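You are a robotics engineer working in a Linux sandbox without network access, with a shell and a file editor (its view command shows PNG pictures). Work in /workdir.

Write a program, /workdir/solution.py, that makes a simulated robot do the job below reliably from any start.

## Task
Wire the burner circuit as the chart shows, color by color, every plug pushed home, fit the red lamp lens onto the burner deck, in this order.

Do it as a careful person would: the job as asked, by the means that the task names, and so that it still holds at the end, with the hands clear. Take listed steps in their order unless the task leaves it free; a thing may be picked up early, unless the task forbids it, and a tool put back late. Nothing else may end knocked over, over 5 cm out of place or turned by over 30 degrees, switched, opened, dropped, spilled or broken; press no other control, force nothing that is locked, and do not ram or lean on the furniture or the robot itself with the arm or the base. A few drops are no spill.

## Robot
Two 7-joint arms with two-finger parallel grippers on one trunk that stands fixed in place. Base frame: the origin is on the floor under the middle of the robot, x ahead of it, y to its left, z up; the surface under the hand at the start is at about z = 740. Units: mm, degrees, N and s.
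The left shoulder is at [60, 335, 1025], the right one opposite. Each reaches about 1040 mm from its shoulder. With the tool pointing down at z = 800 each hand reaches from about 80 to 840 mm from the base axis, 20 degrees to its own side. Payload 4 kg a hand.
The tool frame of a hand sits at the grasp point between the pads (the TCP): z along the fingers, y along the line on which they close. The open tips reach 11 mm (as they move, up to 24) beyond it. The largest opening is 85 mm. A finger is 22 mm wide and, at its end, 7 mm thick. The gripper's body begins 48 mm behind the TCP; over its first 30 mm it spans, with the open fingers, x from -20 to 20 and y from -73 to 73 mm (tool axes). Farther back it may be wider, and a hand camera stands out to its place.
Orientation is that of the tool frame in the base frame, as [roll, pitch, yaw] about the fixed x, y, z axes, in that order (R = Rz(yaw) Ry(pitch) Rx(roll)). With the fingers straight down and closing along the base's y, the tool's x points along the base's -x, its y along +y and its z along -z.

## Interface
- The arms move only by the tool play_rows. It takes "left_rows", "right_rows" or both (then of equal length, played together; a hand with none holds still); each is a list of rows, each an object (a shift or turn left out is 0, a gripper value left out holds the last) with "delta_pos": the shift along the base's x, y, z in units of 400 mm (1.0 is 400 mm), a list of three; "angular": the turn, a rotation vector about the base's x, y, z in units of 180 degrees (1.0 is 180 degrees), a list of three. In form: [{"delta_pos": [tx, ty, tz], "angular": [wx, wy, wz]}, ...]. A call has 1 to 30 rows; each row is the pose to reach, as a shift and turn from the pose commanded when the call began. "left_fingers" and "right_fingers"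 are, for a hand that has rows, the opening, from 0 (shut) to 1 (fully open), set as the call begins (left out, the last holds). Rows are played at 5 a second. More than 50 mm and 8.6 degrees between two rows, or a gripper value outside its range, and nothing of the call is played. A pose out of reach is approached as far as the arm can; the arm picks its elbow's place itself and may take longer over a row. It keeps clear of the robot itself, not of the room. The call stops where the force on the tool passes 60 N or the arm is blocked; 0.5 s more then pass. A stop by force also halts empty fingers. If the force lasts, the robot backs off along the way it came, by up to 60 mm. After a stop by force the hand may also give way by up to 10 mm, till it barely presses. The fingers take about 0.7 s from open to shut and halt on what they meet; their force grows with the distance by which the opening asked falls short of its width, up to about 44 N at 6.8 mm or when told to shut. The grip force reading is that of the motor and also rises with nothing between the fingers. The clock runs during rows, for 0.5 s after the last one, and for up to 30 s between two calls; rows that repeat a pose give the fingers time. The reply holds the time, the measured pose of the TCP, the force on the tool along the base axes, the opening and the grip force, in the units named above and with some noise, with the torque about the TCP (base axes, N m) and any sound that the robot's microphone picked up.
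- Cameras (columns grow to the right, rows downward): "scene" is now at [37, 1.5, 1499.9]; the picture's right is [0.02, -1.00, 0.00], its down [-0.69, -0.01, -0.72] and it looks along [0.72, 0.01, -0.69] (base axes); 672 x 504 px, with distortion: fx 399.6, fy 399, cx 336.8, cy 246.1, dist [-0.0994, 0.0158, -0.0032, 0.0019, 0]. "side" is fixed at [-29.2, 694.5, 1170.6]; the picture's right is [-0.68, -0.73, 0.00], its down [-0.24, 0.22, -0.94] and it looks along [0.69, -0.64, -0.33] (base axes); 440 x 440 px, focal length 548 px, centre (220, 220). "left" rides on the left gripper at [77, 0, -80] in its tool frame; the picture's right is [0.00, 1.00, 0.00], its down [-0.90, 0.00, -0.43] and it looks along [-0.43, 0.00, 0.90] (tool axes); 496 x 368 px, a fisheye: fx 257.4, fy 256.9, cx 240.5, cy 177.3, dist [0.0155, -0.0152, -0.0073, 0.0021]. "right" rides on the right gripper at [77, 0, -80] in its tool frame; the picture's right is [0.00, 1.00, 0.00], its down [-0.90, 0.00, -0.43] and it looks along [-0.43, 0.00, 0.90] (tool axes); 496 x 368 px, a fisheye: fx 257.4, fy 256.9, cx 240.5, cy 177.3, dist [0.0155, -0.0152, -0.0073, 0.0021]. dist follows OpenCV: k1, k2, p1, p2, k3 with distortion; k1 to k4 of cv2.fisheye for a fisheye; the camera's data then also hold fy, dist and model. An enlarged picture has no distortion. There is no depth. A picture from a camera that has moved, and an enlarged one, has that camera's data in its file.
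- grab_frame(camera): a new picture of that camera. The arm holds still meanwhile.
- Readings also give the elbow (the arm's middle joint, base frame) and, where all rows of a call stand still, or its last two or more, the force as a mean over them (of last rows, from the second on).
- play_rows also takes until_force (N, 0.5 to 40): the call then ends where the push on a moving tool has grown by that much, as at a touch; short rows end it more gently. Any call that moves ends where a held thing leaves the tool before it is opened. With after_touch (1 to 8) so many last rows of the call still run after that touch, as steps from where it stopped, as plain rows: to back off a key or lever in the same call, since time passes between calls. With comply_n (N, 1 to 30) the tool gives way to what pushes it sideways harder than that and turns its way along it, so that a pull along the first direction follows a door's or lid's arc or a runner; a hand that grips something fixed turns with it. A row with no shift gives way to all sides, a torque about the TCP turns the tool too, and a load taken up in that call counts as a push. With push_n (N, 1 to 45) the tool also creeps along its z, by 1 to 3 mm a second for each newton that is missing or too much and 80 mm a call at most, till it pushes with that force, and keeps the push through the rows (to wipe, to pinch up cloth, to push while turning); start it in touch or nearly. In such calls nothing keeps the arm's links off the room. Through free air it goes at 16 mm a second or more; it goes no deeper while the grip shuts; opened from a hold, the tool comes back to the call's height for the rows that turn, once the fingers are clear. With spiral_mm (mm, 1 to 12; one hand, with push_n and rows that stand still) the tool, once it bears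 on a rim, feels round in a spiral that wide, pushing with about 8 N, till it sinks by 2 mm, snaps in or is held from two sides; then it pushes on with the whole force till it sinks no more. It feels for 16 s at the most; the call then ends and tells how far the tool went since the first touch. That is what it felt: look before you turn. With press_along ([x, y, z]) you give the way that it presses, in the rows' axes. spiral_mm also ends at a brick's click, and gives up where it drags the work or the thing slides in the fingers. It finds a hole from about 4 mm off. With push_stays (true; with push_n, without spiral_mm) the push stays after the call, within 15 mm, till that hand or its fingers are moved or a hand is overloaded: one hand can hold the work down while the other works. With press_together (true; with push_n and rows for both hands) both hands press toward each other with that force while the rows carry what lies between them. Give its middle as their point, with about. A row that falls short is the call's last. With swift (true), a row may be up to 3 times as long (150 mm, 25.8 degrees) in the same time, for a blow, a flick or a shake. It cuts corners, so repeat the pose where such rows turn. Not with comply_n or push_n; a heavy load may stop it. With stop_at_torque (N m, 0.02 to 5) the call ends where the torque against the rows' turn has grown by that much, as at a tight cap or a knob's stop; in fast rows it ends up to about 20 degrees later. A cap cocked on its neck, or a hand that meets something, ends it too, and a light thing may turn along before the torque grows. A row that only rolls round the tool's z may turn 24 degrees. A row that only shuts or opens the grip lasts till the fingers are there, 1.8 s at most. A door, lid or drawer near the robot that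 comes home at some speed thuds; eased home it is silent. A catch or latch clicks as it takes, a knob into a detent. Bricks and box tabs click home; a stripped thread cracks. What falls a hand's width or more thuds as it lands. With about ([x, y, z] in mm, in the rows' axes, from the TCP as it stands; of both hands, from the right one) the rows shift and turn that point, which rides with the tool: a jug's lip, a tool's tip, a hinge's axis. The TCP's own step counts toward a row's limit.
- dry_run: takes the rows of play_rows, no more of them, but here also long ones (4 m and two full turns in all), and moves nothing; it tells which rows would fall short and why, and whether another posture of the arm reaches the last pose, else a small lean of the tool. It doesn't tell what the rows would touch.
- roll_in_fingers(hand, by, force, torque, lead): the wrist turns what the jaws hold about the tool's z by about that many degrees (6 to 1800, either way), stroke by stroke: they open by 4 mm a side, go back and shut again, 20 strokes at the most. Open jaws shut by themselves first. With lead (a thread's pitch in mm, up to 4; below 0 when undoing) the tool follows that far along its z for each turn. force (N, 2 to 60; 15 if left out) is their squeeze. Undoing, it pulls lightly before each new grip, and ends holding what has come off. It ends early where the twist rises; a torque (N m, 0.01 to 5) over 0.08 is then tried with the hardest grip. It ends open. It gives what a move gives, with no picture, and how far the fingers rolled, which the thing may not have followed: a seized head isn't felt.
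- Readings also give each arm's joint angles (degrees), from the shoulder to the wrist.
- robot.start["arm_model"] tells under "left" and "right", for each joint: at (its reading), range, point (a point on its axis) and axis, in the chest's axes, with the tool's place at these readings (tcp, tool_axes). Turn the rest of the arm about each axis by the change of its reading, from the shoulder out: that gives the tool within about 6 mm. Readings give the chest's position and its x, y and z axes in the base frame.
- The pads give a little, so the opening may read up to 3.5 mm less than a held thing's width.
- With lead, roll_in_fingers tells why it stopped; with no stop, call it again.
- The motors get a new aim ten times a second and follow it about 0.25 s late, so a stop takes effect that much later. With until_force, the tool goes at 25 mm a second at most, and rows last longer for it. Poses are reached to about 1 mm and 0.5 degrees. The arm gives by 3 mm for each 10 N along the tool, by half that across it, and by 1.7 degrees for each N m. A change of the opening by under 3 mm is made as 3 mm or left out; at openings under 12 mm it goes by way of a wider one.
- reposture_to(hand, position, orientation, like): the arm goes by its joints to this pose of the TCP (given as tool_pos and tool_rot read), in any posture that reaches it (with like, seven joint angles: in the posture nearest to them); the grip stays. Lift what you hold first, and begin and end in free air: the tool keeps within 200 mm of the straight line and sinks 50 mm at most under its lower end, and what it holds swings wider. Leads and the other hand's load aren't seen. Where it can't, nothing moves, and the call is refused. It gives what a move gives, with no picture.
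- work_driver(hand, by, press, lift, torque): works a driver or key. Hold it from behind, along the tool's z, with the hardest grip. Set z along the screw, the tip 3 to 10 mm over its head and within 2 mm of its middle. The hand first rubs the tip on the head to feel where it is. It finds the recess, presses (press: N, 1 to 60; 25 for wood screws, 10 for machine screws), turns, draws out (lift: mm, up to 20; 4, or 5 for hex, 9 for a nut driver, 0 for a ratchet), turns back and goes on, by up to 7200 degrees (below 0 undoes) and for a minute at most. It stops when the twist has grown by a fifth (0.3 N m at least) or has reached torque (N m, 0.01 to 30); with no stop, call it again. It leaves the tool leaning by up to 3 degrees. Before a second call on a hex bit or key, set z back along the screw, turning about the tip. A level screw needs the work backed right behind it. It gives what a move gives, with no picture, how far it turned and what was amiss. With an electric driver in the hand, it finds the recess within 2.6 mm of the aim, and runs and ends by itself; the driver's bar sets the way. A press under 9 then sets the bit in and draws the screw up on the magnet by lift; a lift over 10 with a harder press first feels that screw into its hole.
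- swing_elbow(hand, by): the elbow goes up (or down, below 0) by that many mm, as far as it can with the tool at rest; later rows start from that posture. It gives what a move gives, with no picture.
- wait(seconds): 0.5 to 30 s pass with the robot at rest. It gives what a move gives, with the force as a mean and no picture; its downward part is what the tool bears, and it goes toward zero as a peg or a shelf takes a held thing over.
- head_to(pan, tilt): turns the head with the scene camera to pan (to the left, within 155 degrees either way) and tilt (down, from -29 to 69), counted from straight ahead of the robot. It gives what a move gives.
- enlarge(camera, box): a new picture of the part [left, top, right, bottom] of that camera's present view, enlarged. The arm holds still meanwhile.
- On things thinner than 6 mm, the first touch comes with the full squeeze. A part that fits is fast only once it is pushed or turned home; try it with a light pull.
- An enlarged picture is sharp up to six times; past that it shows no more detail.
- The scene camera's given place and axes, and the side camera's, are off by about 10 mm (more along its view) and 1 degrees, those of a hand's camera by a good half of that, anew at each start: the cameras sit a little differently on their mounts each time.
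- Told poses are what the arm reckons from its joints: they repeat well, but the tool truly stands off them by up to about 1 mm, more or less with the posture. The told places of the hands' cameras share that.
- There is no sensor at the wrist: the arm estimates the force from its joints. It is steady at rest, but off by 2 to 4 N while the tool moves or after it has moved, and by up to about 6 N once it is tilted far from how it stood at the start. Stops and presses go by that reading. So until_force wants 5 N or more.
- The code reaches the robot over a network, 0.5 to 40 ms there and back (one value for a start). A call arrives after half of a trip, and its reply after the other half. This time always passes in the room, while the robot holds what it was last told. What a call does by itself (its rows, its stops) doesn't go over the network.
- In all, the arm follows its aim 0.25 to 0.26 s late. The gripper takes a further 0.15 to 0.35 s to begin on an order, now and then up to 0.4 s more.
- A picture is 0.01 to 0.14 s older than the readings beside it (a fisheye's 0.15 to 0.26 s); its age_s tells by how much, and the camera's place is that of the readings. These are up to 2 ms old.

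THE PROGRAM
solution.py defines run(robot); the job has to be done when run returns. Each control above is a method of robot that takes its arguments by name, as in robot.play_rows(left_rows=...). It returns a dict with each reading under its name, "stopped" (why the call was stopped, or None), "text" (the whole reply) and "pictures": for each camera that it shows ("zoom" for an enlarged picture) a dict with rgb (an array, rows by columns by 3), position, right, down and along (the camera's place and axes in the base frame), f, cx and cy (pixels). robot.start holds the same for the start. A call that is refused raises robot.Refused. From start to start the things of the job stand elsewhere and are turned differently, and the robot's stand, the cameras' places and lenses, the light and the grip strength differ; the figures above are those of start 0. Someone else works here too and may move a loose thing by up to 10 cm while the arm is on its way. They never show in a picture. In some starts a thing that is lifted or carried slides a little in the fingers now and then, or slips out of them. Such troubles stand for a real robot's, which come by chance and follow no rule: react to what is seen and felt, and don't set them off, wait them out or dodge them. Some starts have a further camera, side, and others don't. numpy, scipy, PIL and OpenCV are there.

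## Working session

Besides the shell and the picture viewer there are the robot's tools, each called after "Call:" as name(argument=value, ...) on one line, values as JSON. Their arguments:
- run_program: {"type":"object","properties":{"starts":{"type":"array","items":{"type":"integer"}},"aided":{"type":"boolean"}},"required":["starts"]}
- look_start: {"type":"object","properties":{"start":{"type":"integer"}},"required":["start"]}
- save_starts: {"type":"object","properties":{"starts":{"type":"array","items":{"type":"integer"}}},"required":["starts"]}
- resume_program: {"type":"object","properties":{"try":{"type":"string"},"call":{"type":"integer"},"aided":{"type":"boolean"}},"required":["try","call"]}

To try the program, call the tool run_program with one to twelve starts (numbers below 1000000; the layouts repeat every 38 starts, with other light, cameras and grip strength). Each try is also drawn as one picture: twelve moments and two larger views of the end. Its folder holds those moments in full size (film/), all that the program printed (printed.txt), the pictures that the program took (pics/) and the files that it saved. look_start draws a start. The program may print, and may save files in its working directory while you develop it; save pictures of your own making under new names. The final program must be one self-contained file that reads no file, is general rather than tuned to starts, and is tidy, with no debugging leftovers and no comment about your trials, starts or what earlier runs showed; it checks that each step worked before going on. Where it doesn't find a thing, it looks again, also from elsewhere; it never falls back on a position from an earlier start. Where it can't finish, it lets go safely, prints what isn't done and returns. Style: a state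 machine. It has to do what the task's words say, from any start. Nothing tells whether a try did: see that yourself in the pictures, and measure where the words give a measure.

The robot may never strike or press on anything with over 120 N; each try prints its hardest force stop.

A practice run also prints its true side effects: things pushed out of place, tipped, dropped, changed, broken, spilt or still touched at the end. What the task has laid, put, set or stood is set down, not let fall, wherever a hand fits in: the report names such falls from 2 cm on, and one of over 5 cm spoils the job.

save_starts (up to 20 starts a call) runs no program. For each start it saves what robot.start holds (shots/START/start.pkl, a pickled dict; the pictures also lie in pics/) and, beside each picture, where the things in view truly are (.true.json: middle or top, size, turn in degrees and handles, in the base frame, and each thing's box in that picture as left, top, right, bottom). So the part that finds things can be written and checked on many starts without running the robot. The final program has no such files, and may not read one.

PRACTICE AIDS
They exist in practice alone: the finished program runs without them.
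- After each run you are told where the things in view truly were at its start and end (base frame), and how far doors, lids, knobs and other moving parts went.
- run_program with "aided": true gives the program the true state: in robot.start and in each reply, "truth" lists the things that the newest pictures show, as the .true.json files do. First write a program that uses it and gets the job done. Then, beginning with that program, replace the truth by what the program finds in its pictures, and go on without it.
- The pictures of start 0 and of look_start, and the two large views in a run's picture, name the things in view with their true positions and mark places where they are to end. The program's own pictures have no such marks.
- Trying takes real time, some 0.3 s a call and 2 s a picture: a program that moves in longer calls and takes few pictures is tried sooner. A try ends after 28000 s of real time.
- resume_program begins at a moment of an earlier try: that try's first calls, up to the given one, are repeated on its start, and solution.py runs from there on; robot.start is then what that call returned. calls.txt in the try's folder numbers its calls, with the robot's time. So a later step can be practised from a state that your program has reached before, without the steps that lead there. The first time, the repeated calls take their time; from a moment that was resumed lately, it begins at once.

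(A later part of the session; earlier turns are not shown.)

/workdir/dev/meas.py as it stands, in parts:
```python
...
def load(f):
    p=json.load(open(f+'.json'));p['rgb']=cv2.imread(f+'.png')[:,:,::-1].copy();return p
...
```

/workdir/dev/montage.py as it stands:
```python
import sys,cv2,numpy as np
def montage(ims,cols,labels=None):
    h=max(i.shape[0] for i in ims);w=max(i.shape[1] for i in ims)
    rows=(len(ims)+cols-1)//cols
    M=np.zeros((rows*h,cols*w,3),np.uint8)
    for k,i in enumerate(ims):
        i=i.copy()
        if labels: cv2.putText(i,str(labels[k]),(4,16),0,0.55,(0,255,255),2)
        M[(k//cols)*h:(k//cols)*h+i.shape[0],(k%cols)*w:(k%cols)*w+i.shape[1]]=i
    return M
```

```bash
cd /workdir; d=$(ls -d runs/*|tail -1); cat $d/log.txt | cut -c1-260 | head -70
```

```text
5.0 left repost [ -61.   72. -129.  123.   69.   84.  147.] [ 430.  300. 1000.] err [0.  0.2 0.1] F [-0.4, 0.8, -1.4] w 85.1 [ -62   71 -128  123   68   83  148] 
9.1 right repost [ -61.   72. -129.  123.   69.   84.  147.] [ 430. -300. 1000.] err [-0.8 -0.3 -0.5] F [-1.1, -0.1, -2.4] w 85.1 [ -62   71 -128  123   68   83  147] 
===== black
15.5 left repost [ -3.  55. -25.  49.  21.  79.  74.] [700. 265. 900.] err [-0.4 -0.2 -0.7] F [0.7, 0.4, -0.5] w 85.1 [ -3  55 -25  49  21  79  74] 
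tool z [ 1.  -0.3 -9.9]
17.1 left move [776.3 249.1 791.4] err [-0.4  0.  -0.1] F [-0.7, 1.3, 0.8] w 22.0 [ -1  70 -27  39  26  70  91] 
18.8 left move [776.3 249.1 766.4] err [0.1 0.7 0.1] F [1.8, -0.2, -0.7] w 22.0 [ -2  71 -26  40  26  67  91] 
20.5 left move [776.3 249.1 766.4] err [0.1 0.3 0.3] F [1.8, -0.4, -1.2] w 10.8 [ -1  71 -26  40  26  67  91] 
21.6 left move [776.3 249.1 826.4] err [-0.2  0.1 -0.7] F [0.3, 0.4, -0.7] w 10.8 [ -1  68 -27  36  25  74  92] 
23.9 left move [ 620.   249.1 1040. ] err [-0.6 -0.1 -0.4] F [1.6, -0.3, -0.5] w 10.8 [ -8  35 -32  64  18  80  87] 
28.3 left repost [ -29.   47. -117.  113.   66.   76.  121.] [ 397.4   77.4 1064.1] err [-0.  -0.  -0.3] F [0.8, -0.4, -0.9] w 10.8 [ -29   46 -117  113   65   75  121] 
32.9 right move [377.2 -63.6 931.5] err [-0.2  0.4  0.1] F [-2.3, 0.4, -1.7] w 85.1 [ -18   54 -101  131   86   68   98] 
HANG [451.0, 21.0, 801.0] 6 rel [  3. -14. -29.] 32.9
HANG [452.0, 21.0, 801.0] 6 rel [  4. -14. -29.] 34.2
35.5 right move [411.7 -12.8 832.5] err [-0.2 -0.1 -0.2] F [-1.3, -0.9, -1.1] w 85.1 [ -5  66 -83 128 107  67  89] 
HANG [451.0, 20.0, 801.0] 6
37.4 right move [411.7 -12.8 832.5] err [-0.2 -0.3 -0.3] F [-0.9, -1.0, -1.0] w 30.1 [ -5  66 -83 128 107  67  89] 
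38.9 right move [445.2  15.1 822.5] err [-0.4  0.1  0.1] F [-2.6, -0.7, -2.0] w 30.1 [ -3  68 -80 120 107  65  95] 
40.8 right move [445.2  15.1 822.5] err [ 0.6 -0.  -0.2] F [-2.0, -0.4, -2.3] w 10.8 [ -3  68 -80 120 107  66  95] 
HELD [451.0, 20.0, 801.0] 5
42.5 left move [397.4 127.4 964.1] err [ 0.1  0.3 -0.4] F [2.3, -0.9, -1.1] w 10.8 [ -35   54 -110  130   78   66  114] 
42.5 right move [445.2 -54.9 932.5] err [-0.1 -0.3 -0.1] F [0.7, 0.5, -2.1] w 10.8 [-19  57 -97 121  87  66 111] 
44.5 left move [439.6 112.1 899.1] err [-0.1 -0.4 -0.3] F [-1.3, -1.5, -1.1] w 10.8 [-28  61 -96 130  92  63 110] 
44.5 right move [ 397.4   -7.4 1064.1] err [-0.1  0.3 -0.1] F [-2.1, 0.9, -1.2] w 10.8 [ -14   45 -108  107   69   76  116] 
46.2 left move [439.6 112.1 899.1] err [-0.2 -0.4 -0.3] F [-1.2, -1.5, -1.1] w 45.5 [-28  61 -96 130  92  63 110] 
47.5 left move [382.1 160.3 942.4] err [-0.9  0.1 -0.1] F [1.5, -1.0, -0.5] w 45.5 [ -41   55 -112  136   80   64  112] 
50.9 left move [377.2 133.6 931.5] err [-0.3  0.2 -0.2] F [-0.1, -0.5, -1.4] w 85.1 [ -34   53 -107  137   83   63  106] 
HANG [429.0, 44.0, 822.0] 17 rel [-19.   9.  -8.] 50.9
HANG [429.0, 44.0, 822.0] 17 rel [-19.   9.  -8.] 52.1
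53.5 left move [388.7  77.8 853.5] err [-0.7  0.1  0.1] F [0.4, 0.4, -0.9] w 85.1 [-15  60 -88 137 103  64  88] 
HANG [429.0, 44.0, 822.0] 17
55.2 left move [388.7  77.8 853.5] err [-0.7  0.1  0.3] F [0.6, 0.4, -1.0] w 30.4 [-15  60 -88 137 103  64  88] 
56.7 left move [423.2  48.9 843.5] err [ 0.4 -0.1 -0.1] F [-0.8, -0.1, -2.1] w 30.4 [-12  64 -84 130 105  64  93] 
58.6 left move [423.2  48.9 843.5] err [ 0.4 -0.1 -0.1] F [-0.8, -0.1, -2.0] w 10.4 [-12  64 -84 130 105  64  93] 
HELD [429.0, 44.0, 822.0] 15
60.3 right move [397.4 -57.4 984.1] err [ 0.4  0.2 -0.5] F [-1.5, 0.9, -1.2] w 10.8 [ -22   50 -106  122   77   68  110] 
60.3 left move [423.2 118.9 953.5] err [-0.2  0.2  0.2] F [-0.3, -1.1, -1.1] w 10.4 [ -34   54 -104  127   80   63  116] 
61.6 left move [441.8 119.3 961.5] err [-0.2  0.4  0.2] F [-1.4, -1.5, -1.3] w 10.4 [ -32   53 -103  124   80   65  114] 
61.6 right move [442.2 -49.9 961.5] err [ 0.1  0.5 -0.7] F [0.0, -0.3, -3.6] w 10.8 [-20  55 -99 118  82  67 114] 
[{'name': 'black bullet plug', 'centre': [447.0, 116.0, 941.0], 'size': [11.0, 11.0, 46.0], 'yaw': -149.0, 'tilt': 16, 'foot_top_z': [917.0, 965.0]}, {'name': 'black bullet plug', 'centre': [448.0, -45.0, 939.0], 'size': [11.0, 11.0, 46.0], 'yaw': 118.0, 'tilt
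64.0 left move [645.8 146.7 938.5] err [ 0.2 -0.4 -0.1] F [0.3, 0.4, -1.4] w 10.4 [-28  67 -93  93  83  66 146] 
64.0 right move [616.2 -12.5 938.5] err [-0.1  0.3 -0.9] F [-3.5, -0.3, -0.7] w 10.8 [-12  67 -90  89  86  67 139] 
65.7 left move [665.8 146.7 830.5] err [-0.6  0.1 -0.4] F [-0.1, -0.6, -2.5] w 10.4 [-27  76 -84  96  95  58 142] 
65.7 right move [636.2 -12.5 888.5] err [-0.4 -0.1 -0.2] F [-0.6, -0.1, -1.6] w 10.8 [-11  71 -87  89  90  64 139] 
83.4 left move [665.8 146.7 830.5] err [  7.5  -2.2 -13.7] F [0.6, 0.2, 6.0] w 10.1 [-25  75 -80  94  95  54 141] {'the left tool went since the first touch': '[7.3, -2.5, -3.8]'}
shoulder [ 7.7 -1.8  8.3]
85.3 left move [673.3 144.5 816.8] err [-0.1  0.1  0. ] F [0.5, -0.2, -1.8] w 20.0 [-25  75 -79  94  95  54 141] 
87.0 left move [611.6 186.9 860.2] err [-1.3 -0.7 -4.6] F [0.9, -0.4, -2.3] w 20.0 [-35  69 -84 107  92  56 138] 
89.0 left move [550.3 336.2 955.6] err [-0.8  0.5 -0.7] F [0.9, -1.0, -1.9] w 20.0 [ -62   64 -101  110   72   63  162] 
90.5 right move [600.6  74.8 912.5] err [-0.2  0.4  0.5] F [-1.1, -0.4, -2.8] w 10.8 [  1  68 -86  84  90  67 132] 
92.3 right move [640.6  74.8 834.5] err [-0.5 -0.  -0.2] F [-0.7, 0.7, -0.9] w 10.8 [  1  76 -81  80  96  61 134] 
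103.4 right move [640.6  74.8 834.5] err [  4.1   2.2 -14.9] F [0.4, -1.2, -2.0] w 10.4 [  0  76 -77  83  98  55 131] {'the right tool went since the first touch': '[3.8, 2.5, -6.3]', 'stopped in row 4 (right hand)': 'it sank and bears again, or is held from t
shoulder [4.8 3.6 7.5]
105.1 right move [644.7  77.  819.6] err [0.  0.1 0.1] F [-0.1, -1.0, -1.9] w 20.0 [  0  76 -77  82  98  55 132] 
106.8 right move [586.4  26.7 861.7] err [ 0.5 -0.2  0.5] F [-0.6, -1.1, -2.6] w 20.0 [ -8  69 -80  98  96  57 124] 
108.9 right move [ 526.4 -123.3  961.7] err [ 0.5 -0.3  0.4] F [-2.9, 1.9, -2.2] w 20.0 [-34  59 -98 113  80  60 135] 
110.8 left repost [ -61.   72. -129.  123.   69.   84.  147.] [ 430.  300. 1000.] err [ 0.   0.1 -0.1] F [0.2, 0.4, -1.8] w 20.0 [ -62   71 -128  123   68   83  148] 
112.8 right repost [ -61.   72. -129.  123.   69.   84.  147.] [ 430. -300. 1000.] err [ 0.1 -0.3  0.5] F [0.6, 0.8, -1.6] w 20.0 [ -62   71 -128  123   68   83  148] 
[([645.0, 255.0, 754.0], 55), ([649.0, 82.0, 799.0], 3)]
===== red
118.0 left repost [ -5.  49. -29.  63.  23.  73.  68.] [652. 249. 900.] err [0.3 0.2 0.1] F [-0.1, -0.5, -0.6] w 20.0 [ -6  49 -29  63  23  72  68] 
tool z [  0.   0. -10.]
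119.3 left move [636.9 215.5 790.4] err [ 0.  -0.3  0.2] F [-1.4, 0.3, -2.2] w 22.9 [ -1  55 -25  72  24  58  57] 
121.0 left move [636.9 215.5 765.4] err [-0.2 -0.5  0. ] F [0.6, 1.7, -1.9] w 22.9 [ -1  57 -24  73  25  55  57] 
122.9 left move [636.9 215.5 765.4] err [-0.2 -0.5  0.1] F [0.6, 1.7, -1.8] w 10.8 [ -1  57 -25  73  25  55  57] 
124.0 left move [636.9 215.5 825.4] err [ 0.   0.4 -0.2] F [0.1, -1.0, -0.1] w 10.8 [ -2  53 -26  71  23  62  58] 
126.1 left move [ 620.   215.5 1040. ] err [-0.3  0.1  0. ] F [1.5, -2.4, -1.3] w 10.8 [ -1  40 -29  53  18  90  63] 
130.8 left repost [ -29.   47. -117.  113.   66.   76.  121.] [ 397.4   77.4 1064.1] err [-0.4  0.2  0.2] F [-0.9, -0.2, -0.8] w 10.8 [ -29   46 -116  113   65   75  122] 
135.4 right move [377.2 -63.6 931.5] err [-0.5  0.2 -0.5] F [-1.2, -0.6, -2.0] w 85.1 [ -17   54 -101  131   86   68   98] 
HANG [453.0, 14.0, 810.0] 7 rel [  5. -21. -20.] 135.4
```

```bash
cd /workdir; d=runs/009_start0; grep -n "HANG.*rel\|HELD\|shoulder\|=====\|first touch\|heard\|reach\|short\|^\[(" $d/log.txt | sed 's/err.*\]  *{/ {/' | cut -c1-330 | tail -62; python3 - <<'E'
import sys,glob,json; sys.path.insert(0,'dev')
from montage import *
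fs=[f for f in sorted(glob.glob('runs/009_start0/pics/*zoom.png')) if json.load(open(f[:-3]+'json'))['position'][0]<0]
print(len(fs))
ims=[cv2.resize(cv2.imread(f),(380,380),interpolation=cv2.INTER_AREA) for f in fs]
sel=list(range(0,9))+[15,16,17,24,25,26,33,34,35,43,44]
cv2.imwrite('view/a.png',montage([ims[i] for i in sel],5,sel))
E
```

```text
3:===== black
13:HANG [451.0, 21.0, 801.0] 6 rel [  3. -14. -29.] 32.9
14:HANG [452.0, 21.0, 801.0] 6 rel [  4. -14. -29.] 34.2
20:HELD [451.0, 20.0, 801.0] 5
28:HANG [429.0, 44.0, 822.0] 17 rel [-19.   9.  -8.] 50.9
29:HANG [429.0, 44.0, 822.0] 17 rel [-19.   9.  -8.] 52.1
35:HELD [429.0, 44.0, 822.0] 15
45:83.4 left move [665.8 146.7 830.5]  {'the left tool went since the first touch': '[7.3, -2.5, -3.8]'}
46:shoulder [ 7.7 -1.8  8.3]
52:103.4 right move [640.6  74.8 834.5]  {'the right tool went since the first touch': '[3.8, 2.5, -6.3]', 'stopped in row 4 (right hand)': 'it sank and bears again, or is held from two sides; the commanded pose is now the measured one'}
53:shoulder [4.8 3.6 7.5]
59:[([645.0, 255.0, 754.0], 55), ([649.0, 82.0, 799.0], 3)]
60:===== red
70:HANG [453.0, 14.0, 810.0] 7 rel [  5. -21. -20.] 135.4
71:HANG [453.0, 14.0, 810.0] 7 rel [  5. -21. -20.] 136.7
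77:HELD [453.0, 14.0, 810.0] 6
85:HANG [426.0, 46.0, 829.0] 16 rel [-22.  11.  -1.] 153.8
86:HANG [426.0, 46.0, 829.0] 16 rel [-22.  11.  -1.] 155.1
92:HELD [425.0, 46.0, 828.0] 12
102:183.4 left move [620.8 146.7 830.5]  {'the left tool went since the first touch': '[5.3, 0.8, -4.5]', 'stopped in row 4 (left hand)': 'it sank and bears again, or is held from two sides; the commanded pose is now the measured one'}
103:shoulder [ 5.5 -0.5  9.3]
109:201.2 right move [607.3  74.8 834.5]  {'the right tool went since the first touch': '[3.4, 3.1, -6.5]', 'stopped in row 4 (right hand)': 'it sank and bears again, or is held from two sides; the commanded pose is now the measured one'}
110:shoulder [3.8 3.5 6.8]
116:[([630.0, 145.0, 797.0], 6), ([615.0, 82.0, 798.0], 3)]
117:===== orange
127:HANG [456.0, 32.0, 808.0] 6 rel [  8.  -3. -22.] 232.3
128:HANG [445.0, 27.0, 808.0] 8 rel [ -3.  -8. -22.] 233.5
134:HELD [447.0, 19.0, 808.0] 6
142:HANG [425.0, 51.0, 829.0] 18 rel [-23.  16.  -1.] 250.4
143:HANG [425.0, 51.0, 829.0] 18 rel [-23.  16.  -1.] 251.6
149:HELD [425.0, 51.0, 829.0] 15
159:276.1 right move [698.4  21.9 830.5]  {'the right tool went since the first touch': '[3.7, 0.4, -9.0]', 'stopped in row 4 (right hand)': 'it sank and bears again, or is held from two sides; the commanded pose is now the measured one'}
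160:shoulder [4.5 1.5 5. ]
166:300.7 left move [638.9  51.  834.5]  {'the left tool went since the first touch': '[5.5, 0.7, -4.4]', 'stopped in row 4 (left hand)': 'it sank and bears again, or is held from two sides; the commanded pose is now the measured one'}
167:shoulder [6.7 1.7 8.7]
173:[([648.0, 55.0, 801.0], 5), ([707.0, 27.0, 792.0], 0)]
174:===== yellow
184:HANG [452.0, 55.0, 802.0] 7 rel [  4.  20. -28.] 334.4
185:HANG [452.0, 55.0, 802.0] 7 rel [  4.  20. -28.] 335.6
191:HELD [451.0, 54.0, 802.0] 6
199:HANG [429.0, 25.0, 822.0] 16 rel [-19. -10.  -8.] 353.0
200:HANG [429.0, 25.0, 822.0] 16 rel [-19. -10.  -8.] 354.3
206:HELD [428.0, 24.0, 821.0] 14
216:386.1 right move [661.3 -37.  830.5]  {'the right tool went since the first touch': '[0.6, 7.0, -0.1]'}
217:shoulder [ 0.3  7.3 13.4]
223:402.5 left move [638.8  24.9 834.5]  {'the left tool went since the first touch': '[4.5, -0.1, -5.2]', 'stopped in row 4 (left hand)': 'it sank and bears again, or is held from two sides; the commanded pose is now the measured one'}
224:shoulder [5.2 0.3 7.6]
230:[([655.0, -30.0, 785.0], 75), ([649.0, 26.0, 800.0], 4)]
231:===== blue
241:HANG [450.0, 51.0, 803.0] 6 rel [  2.  16. -27.] 435.0
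242:HANG [450.0, 51.0, 803.0] 6 rel [  2.  16. -27.] 436.2
248:HELD [450.0, 52.0, 803.0] 6
256:HANG [427.0, 19.0, 825.0] 18 rel [-21. -16.  -5.] 452.8
257:HANG [427.0, 20.0, 824.0] 18 rel [-21. -15.  -6.] 454.0
263:HELD [427.0, 20.0, 823.0] 15
273:485.5 right move [627.9 -37.  830.5]  {'the right tool went since the first touch': '[5.2, 1.0, -4.1]'}
274:shoulder [5.4 2.1 9.1]
280:498.7 left move [605.6  25.6 834.5]  {'the left tool went since the first touch': '[-1.7, -0.3, -13.5]', 'heard': 'snap', 'stopped in row 4 (left hand)': 'it sank and bears again, or is held from two sides; the commanded pose is now the measured one'}
281:shoulder [ 1.5 -0.  -0.9]
287:[([635.0, -35.0, 789.0], 63), ([614.0, 25.0, 791.0], 1)]
45
```

View /workdir/view/a.png

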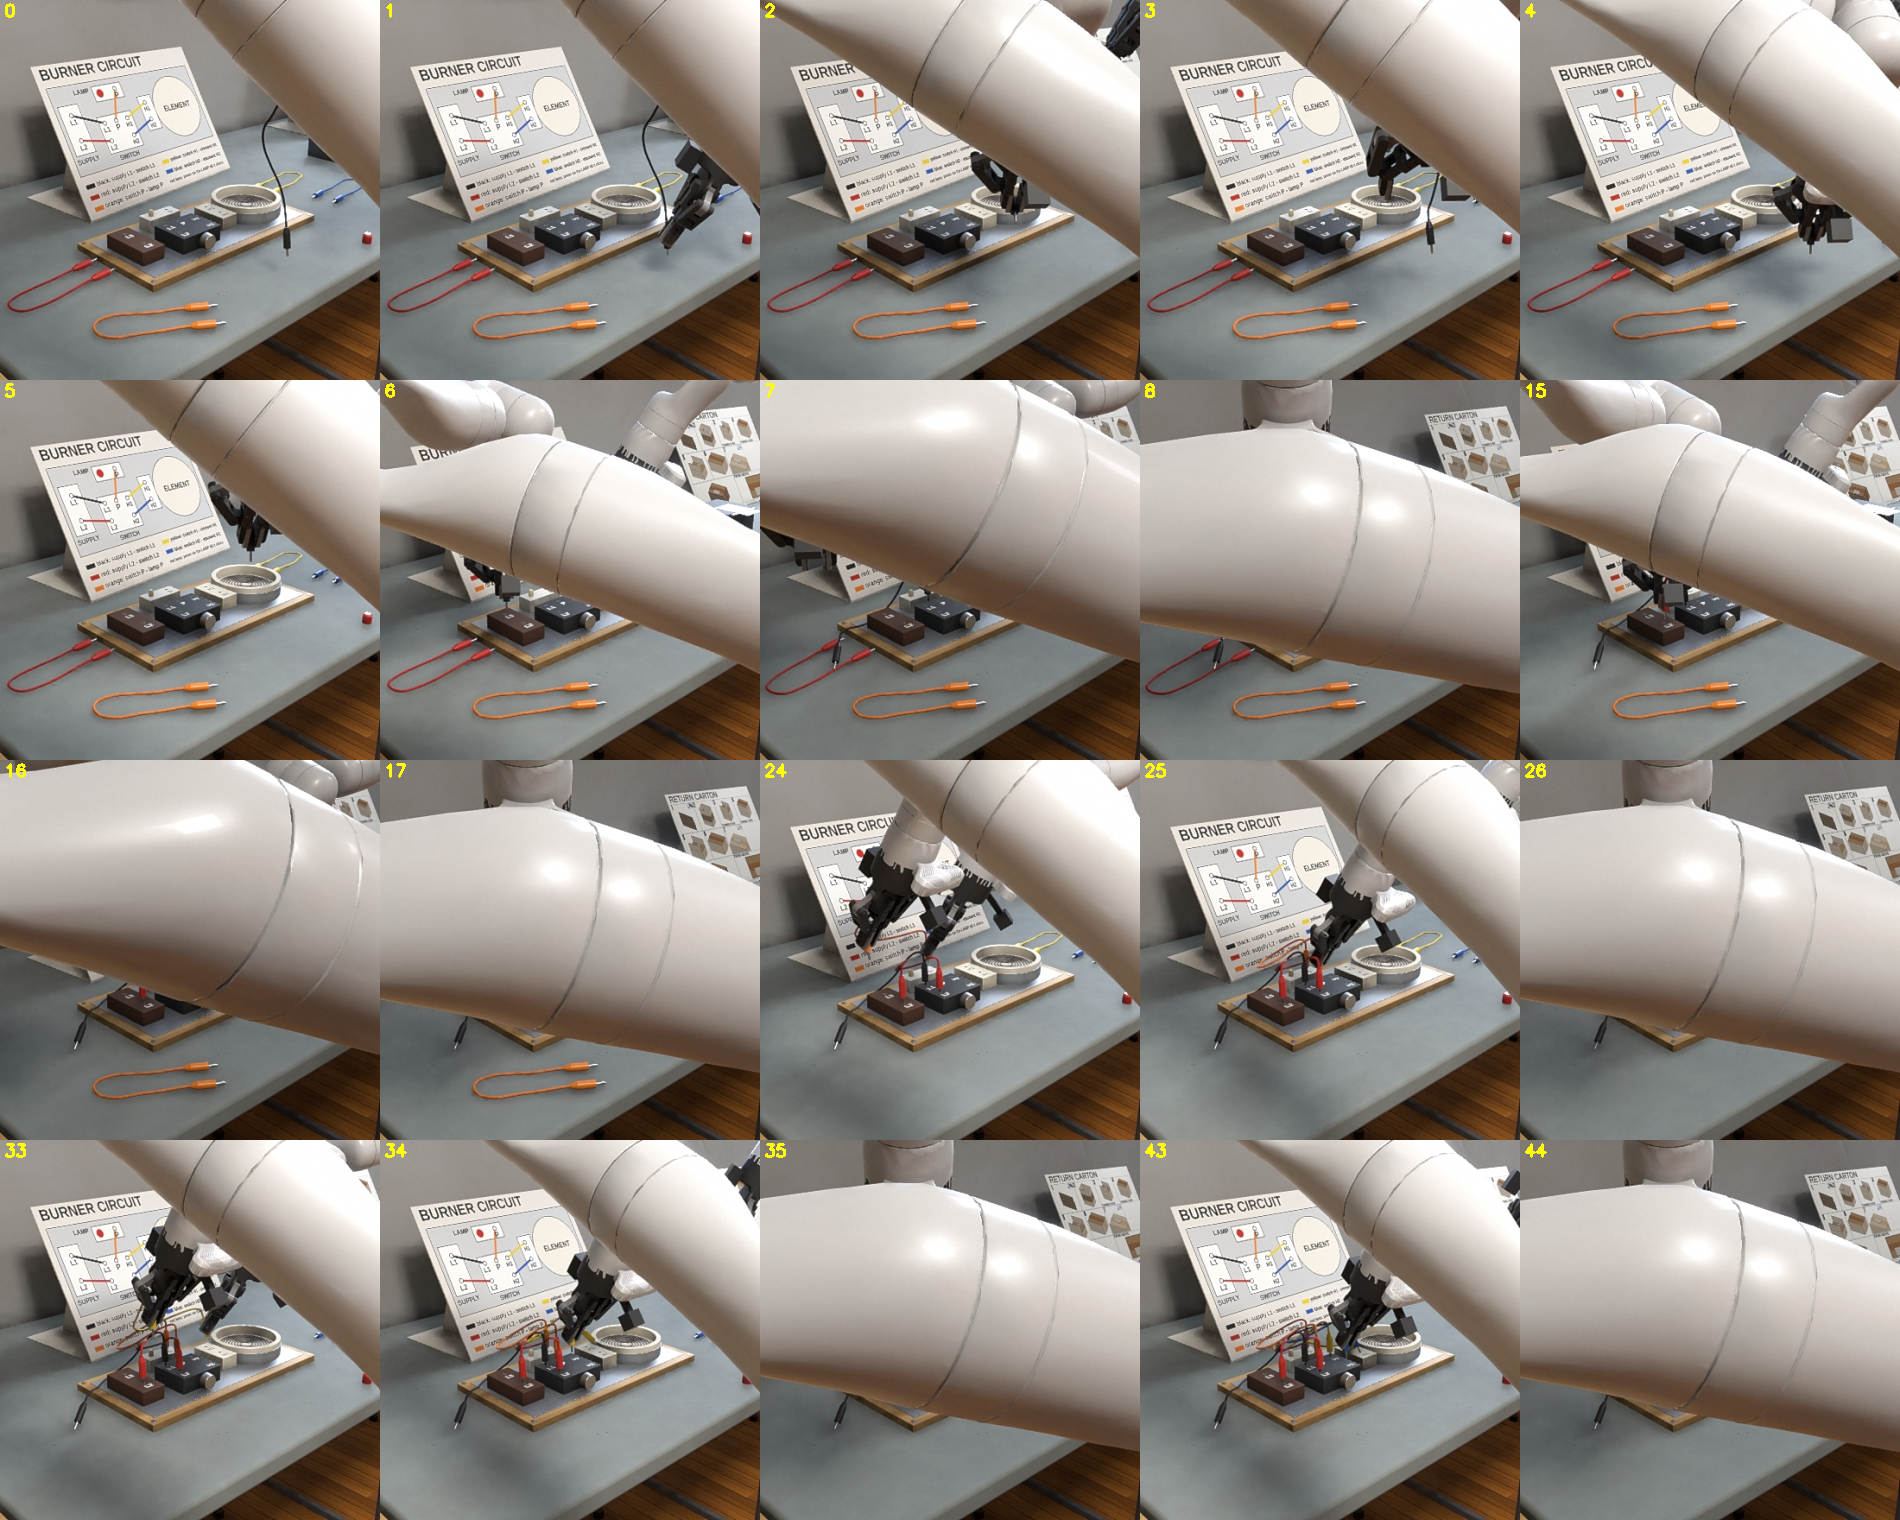

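```bash
cd /workdir && ls && ls dev runs && cat dev/t2.py
```

```text
dev
pics
runs
shots
solution.py
start0
view
dev:
ba0.pkl
ba0.py
base.py
k2.py
kin.py
last.py
meas.py
montage.py
t2.py

runs:
003_start0
004_start0
005_start0
006_start0
007_start0
008_start0
009_start0
import numpy as np, cv2, pickle
from scipy.spatial.transform import Rotation as Rot
np.set_printoptions(suppress=True,precision=1)
def log(*a):
    with open('log.txt','a') as f: print(*a,file=f)
def V(*a): return np.array(a,float)
def turn(ax,d): return Rot.from_euler(ax,d,degrees=True).as_matrix()
DOWN=np.diag([-1.,1,-1])
def ori(psi,tau,rho=0): return turn('z',psi-180)@turn('y',tau)@turn('x',rho)@DOWN
def az(psi): return V(np.cos(np.radians(psi)),np.sin(np.radians(psi)),0)
UP=V(0,0,1)
class Kin:
    def __init__(s,st,h):
        m=st['arm_model'][h];s.at=np.array(m['at']);s.rng=np.array(m['range'])
        s.P=np.array(m['point'])+st['chest position'];s.A=np.array(m['axis']);s.A/=np.linalg.norm(s.A,axis=1)[:,None]
        s.tcp=np.array(m['tcp'])+st['chest position'];s.T=np.array(m['tool_axes']).T
    def fk(s,q):
        R=np.eye(3);t=np.zeros(3);Ps=[];As=[]
        Rs=Rot.from_rotvec(s.A*np.radians(q-s.at)[:,None]).as_matrix()
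        for i in range(7):
            Ps.append(R@s.P[i]+t);As.append(R@s.A[i])
            t=t+R@(s.P[i]-Rs[i]@s.P[i]);R=R@Rs[i]
        return R@s.tcp+t,R@s.T,np.array(Ps),np.array(As)
    def ik(s,p,R,q,elbow=None,n=80):
        q=np.array(q,float)
        for i in range(n):
            x,Rr,P,A=s.fk(q)
            e=np.r_[(p-x)/300,Rot.from_matrix(R@Rr.T).as_rotvec()]
            J=np.vstack([np.cross(A,x-P).T/300,A.T])
            Ji=J.T@np.linalg.inv(J@J.T+1e-4*np.eye(6))
            d=Ji@e
            if elbow is not None and i<n-8:
                Je=np.cross(A,P[3]-P).T/300;Je[:,3:]=0
                d+=(np.eye(7)-Ji@J)@Je.T@((elbow-P[3])/300)*.4
            d*=min(1,.3/max(1e-9,abs(d).max()))
            q+=np.degrees(d)
        return q
class Ctx: pass
c=Ctx()
class Arm:
    def __init__(s,h):
        s.h=h;s.sg=1 if h=='left' else -1;s.p=s.pos;s.R=s.rot;s.K=Kin(c.robot.start,h);s.psi=180-40*s.sg
    @property
    def pos(s): return np.array(c.r[s.h+'_tool_pos'],float)
    @property
    def rot(s): return turn('xyz',c.r[s.h+'_tool_rot'])
    def after(s,p,R,tag):
        r=c.r
        ex={k:str(v)[:150] for k,v in r.items() if k not in c.robot.start and 'allow' not in k and 'mean force' not in k}
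        s.p,s.R=p,R
        if r['stopped'] or np.linalg.norm(s.pos-p)>3: s.p,s.R=s.pos,s.rot
        log(r['clock'],s.h,tag,p,'err',s.pos-p,'F',r[s.h+'_ft_force'],'w',r[s.h+'_grip_width'],np.round(r[s.h+'_joint angles']).astype(int),ex or '')
    def move(s,p=None,R=None,**kw): return play({s:(p,R)},**kw)
    def repost(s,p,R,elbow=(250,850,1150),seed=(0,70,-70,100,100,60,90)):
        q=s.K.ik(p,R,V(*seed),V(*elbow)*[1,s.sg,1])
        c.r=c.robot.reposture_to(hand=s.h,position=list(p),orientation=list(Rot.from_matrix(R).as_euler('xyz',degrees=True)),like=list(q))
        s.after(p,R,'repost %s'%q.round())
def play(goals,step=40,hold=0,grip=None,**kw):
    G={A:(A.p if p is None else p,A.R if R is None else R) for A,(p,R) in goals.items()}
    D={A:(p-A.p,Rot.from_matrix(R@A.R.T).as_rotvec(degrees=True)) for A,(p,R) in G.items()}
    n=max(1,max(int(np.ceil(max(np.linalg.norm(d)/step,np.linalg.norm(w)/8))) for d,w in D.values()))
    a={}
    for A,(d,w) in D.items():
        a[A.h+'_rows']=[{'delta_pos':list(d*min(k,n)/n/400),'angular':list(w*min(k,n)/n/180)} for k in range(1,n+1+hold)]
        if grip is not None:a[A.h+'_fingers']=grip/85
    c.r=c.robot.play_rows(**a,**kw)
    for A,(p,R) in G.items():A.after(p,R,'move')
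    return c.r
SOCK=dict(sL1=(24,147.4,777),sL2=(-21,147.4,777),wL1=(-1.6,84.7,781),wL2=(-34.9,84.7,781),wP=(-1.6,57.3,781),wH1=(-1.6,29.9,781),wH2=(-34.9,29.9,781),lP=(56.2,31.8,777),eH1=(19.1,-27.1,777),eH2=(-14.3,-27.1,777))
def run(robot):
    c.robot=robot;c.r=robot.start;L,Rr=Arm('left'),Arm('right')
    shots=[]
    def pic(cam,box=None,tag=''):
        r=robot.enlarge(camera=cam,box=box) if box else robot.grab_frame(camera=cam)
        shots.append((tag,cam,list(r['pictures'].values())[0],r['truth'],{A.h:(A.pos,A.rot) for A in(L,Rr)}))
        return r['truth']
    def plugs(T,col): return [t for t in T if t['name']==col+' bullet plug']
    def look(): robot.enlarge(camera='side',box=[60,60,400,400])
    D=V(*[t for t in robot.start['truth'] if t['name']=='burner deck'][0]['centre'])*[1,1,0]
    TAU=-30
    def park(A): A.repost(V(430,300*A.sg,1000),ori(A.psi,TAU))
    def grab(A,B,col):
        c.r=robot.wait(seconds=2)
        R=ori(B.psi,TAU);lean=az(B.psi);side=np.cross(UP,lean)
        E=A.p+A.R@V(0,0,22)-az(A.psi)*55-UP*225
        def pose(S): return S+lean*5+UP*5-R@V(11,0,24.2)
        B.move(pose(E)+lean*110+UP*80+side*30*-B.sg,R,grip=85,hold=1)
        for k in range(2):
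            T=pic(B.h,[110,50,370,300],'hang '+col);P=sorted(plugs(T,col),key=lambda t:t['centre'][2]);log('HANG',P[0]['centre'],P[0]['tilt'],'rel',V(*P[0]['centre'])-UP*10-E,c.r['clock'])
            if k==0:pic('scene',[236,180,436,400],'hang '+col);pic(A.h,None,'hang '+col);look();c.r=robot.wait(seconds=.7)
        S=V(*P[0]['centre'])-UP*10
        B.move(pose(S)+lean*45+UP*10,hold=1)
        T=pic(B.h,[150,110,330,290],'hang '+col);P=sorted(plugs(T,col),key=lambda t:t['centre'][2]);log('HANG',P[0]['centre'],P[0]['tilt'])
        S=V(*P[0]['centre'])-UP*10
        B.move(grip=30,hold=2)
        B.move(pose(S),step=12,hold=1)
        B.move(grip=0,hold=3);B.St=B.R.T@(S-B.p)
        T=pic(B.h,[150,110,330,290],'held '+col);P=sorted(plugs(T,col),key=lambda t:t['centre'][2]);log('HELD',P[0]['centre'],P[0]['tilt']);look()
    def tgt(H,q,R=None): return q-(H.R if R is None else R)@H.St
    try:
      park(L);park(Rr);robot.head_to(pan=0,tilt=55)
      for col,sl,sr,pl,pr in(('black','sL1','wL1',145,220),('red','sL2','wL2',145,220),('orange','wP','lP',190,220),('yellow','wH1','eH1',180,220),('blue','wH2','eH2',175,220)):
        log('=====',col)
        T=pic('scene',None,'find')+robot.start['truth']
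        W=[t for t in T if t['name']==col+' wire'][0];m=V(*W['centre'])
        A,B=(L,Rr) if m[1]>D[1] else (Rr,L);sg=A.sg
        A.repost(V(min(m[0],700),m[1]-sg*60,900),ori(180+90*sg,0),(200,500,1500),(0,50,-20,90,0,60,60))
        T=pic(A.h,[110,50,370,300],'table '+col);W=[t for t in T if t['name']==col+' wire'][0]
        P=sorted(plugs(T,col),key=lambda t:t['centre'][0]);m=V(*P[0]['centre'])
        e=min((V(*k) for k in W['corners']),key=lambda k:np.linalg.norm(k-m))
        a=m-e;a[2]=0;a/=np.linalg.norm(a);S=m+a*10.5;S[2]=745.5
        psi=np.degrees(np.arctan2(a[1],a[0]))%360
        R=ori(psi,0,0 if m[0]<740 else 0)
        if m[0]>740:R=Rot.from_rotvec(a*np.radians(6)*sg).as_matrix()@R
        log('tool z',R[:,2]*10)
        p=S-a*12-R@V(0,0,24.2-(4.3 if m[0]<740 else 3.2))
        A.move(p+UP*25,R,grip=22,hold=1);pic(A.h,[150,110,330,290],'table '+col)
        A.move(p,step=6,hold=1);A.move(grip=0,hold=3)
        A.move(p+UP*60,step=20)
        A.move(V(min(p[0],620),p[1],1040),step=30)
        H=V(max(D[0]-200,350),D[1]+40,0)
        def high(A): R=ori(A.psi,TAU);return H+az(A.psi)*55+UP*1045-R@V(0,0,22),R
        A.repost(*high(A))
        grab(A,B,col)
        play({A:(A.p+V(0,50*sg,-100),None),B:(B.p+V(0,-70*sg,110),None)},step=25)
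        play({A:(H+V(0,70*sg,880)-A.R@V(0,0,22),None),B:high(B)},step=25,hold=1);look()
        A.move(grip=45,hold=2)
        A.move(A.p-A.R[:,2]*50+az(A.psi)*50,step=25)
        grab(B,A,col)
        L.s,Rr.s=D+SOCK[sl],D+SOCK[sr];RR={L:ori(pl,TAU),Rr:ori(pr,TAU)}
        def both(q,**kw): play({X:(tgt(X,q[X],RR[X]),RR[X]) for X in q},step=25,**kw)
        play({B:(B.p+V(0,-50*sg,-80),None),A:(A.p+V(0,70*sg,110),None)},step=25)
        both({L:H+V(0,80,930),Rr:H+V(0,-80,930)},hold=1);look()
        pic('left',[110,50,370,300],'both '+col);log(plugs(pic('right',[110,50,370,300],'both '+col),col),[X.pos+X.rot@X.St for X in(L,Rr)])
        F,G=(L,Rr) if col in('black','red') else (Rr,L)
        off=V(-30,150*G.sg,80)
        both({F:F.s+V(-20,0,130),G:F.s+V(-20,0,50)+off})
        both({F:F.s+V(0,0,22),G:F.s+off},hold=1)
        for X in(F,G):
            if X is G:
                X.move(tgt(X,X.s+V(-40,0,100)),step=20);X.move(tgt(X,X.s+V(0,0,22)),step=15,hold=1)
            pic(X.h,[150,110,330,290],'socket '+col);look()
            r=X.move(hold=3,push_n=22,spiral_mm=6,press_along=[0,0,-1]);log('shoulder',X.pos+X.rot@X.St-X.s)
            X.move(grip=20,hold=2)
            X.move(X.p-X.R[:,2]*50+az(pl if X is L else pr)*50,step=15)
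            X.move(X.p+V(-60,X.sg*150,100),step=30)
        park(L);park(Rr)
        T=pic('scene',[250,100,420,260],'done');log([(t['centre'],t['tilt']) for t in plugs(T,col)]);look()
    finally: pickle.dump(shots,open('shots.pkl','wb'))
```

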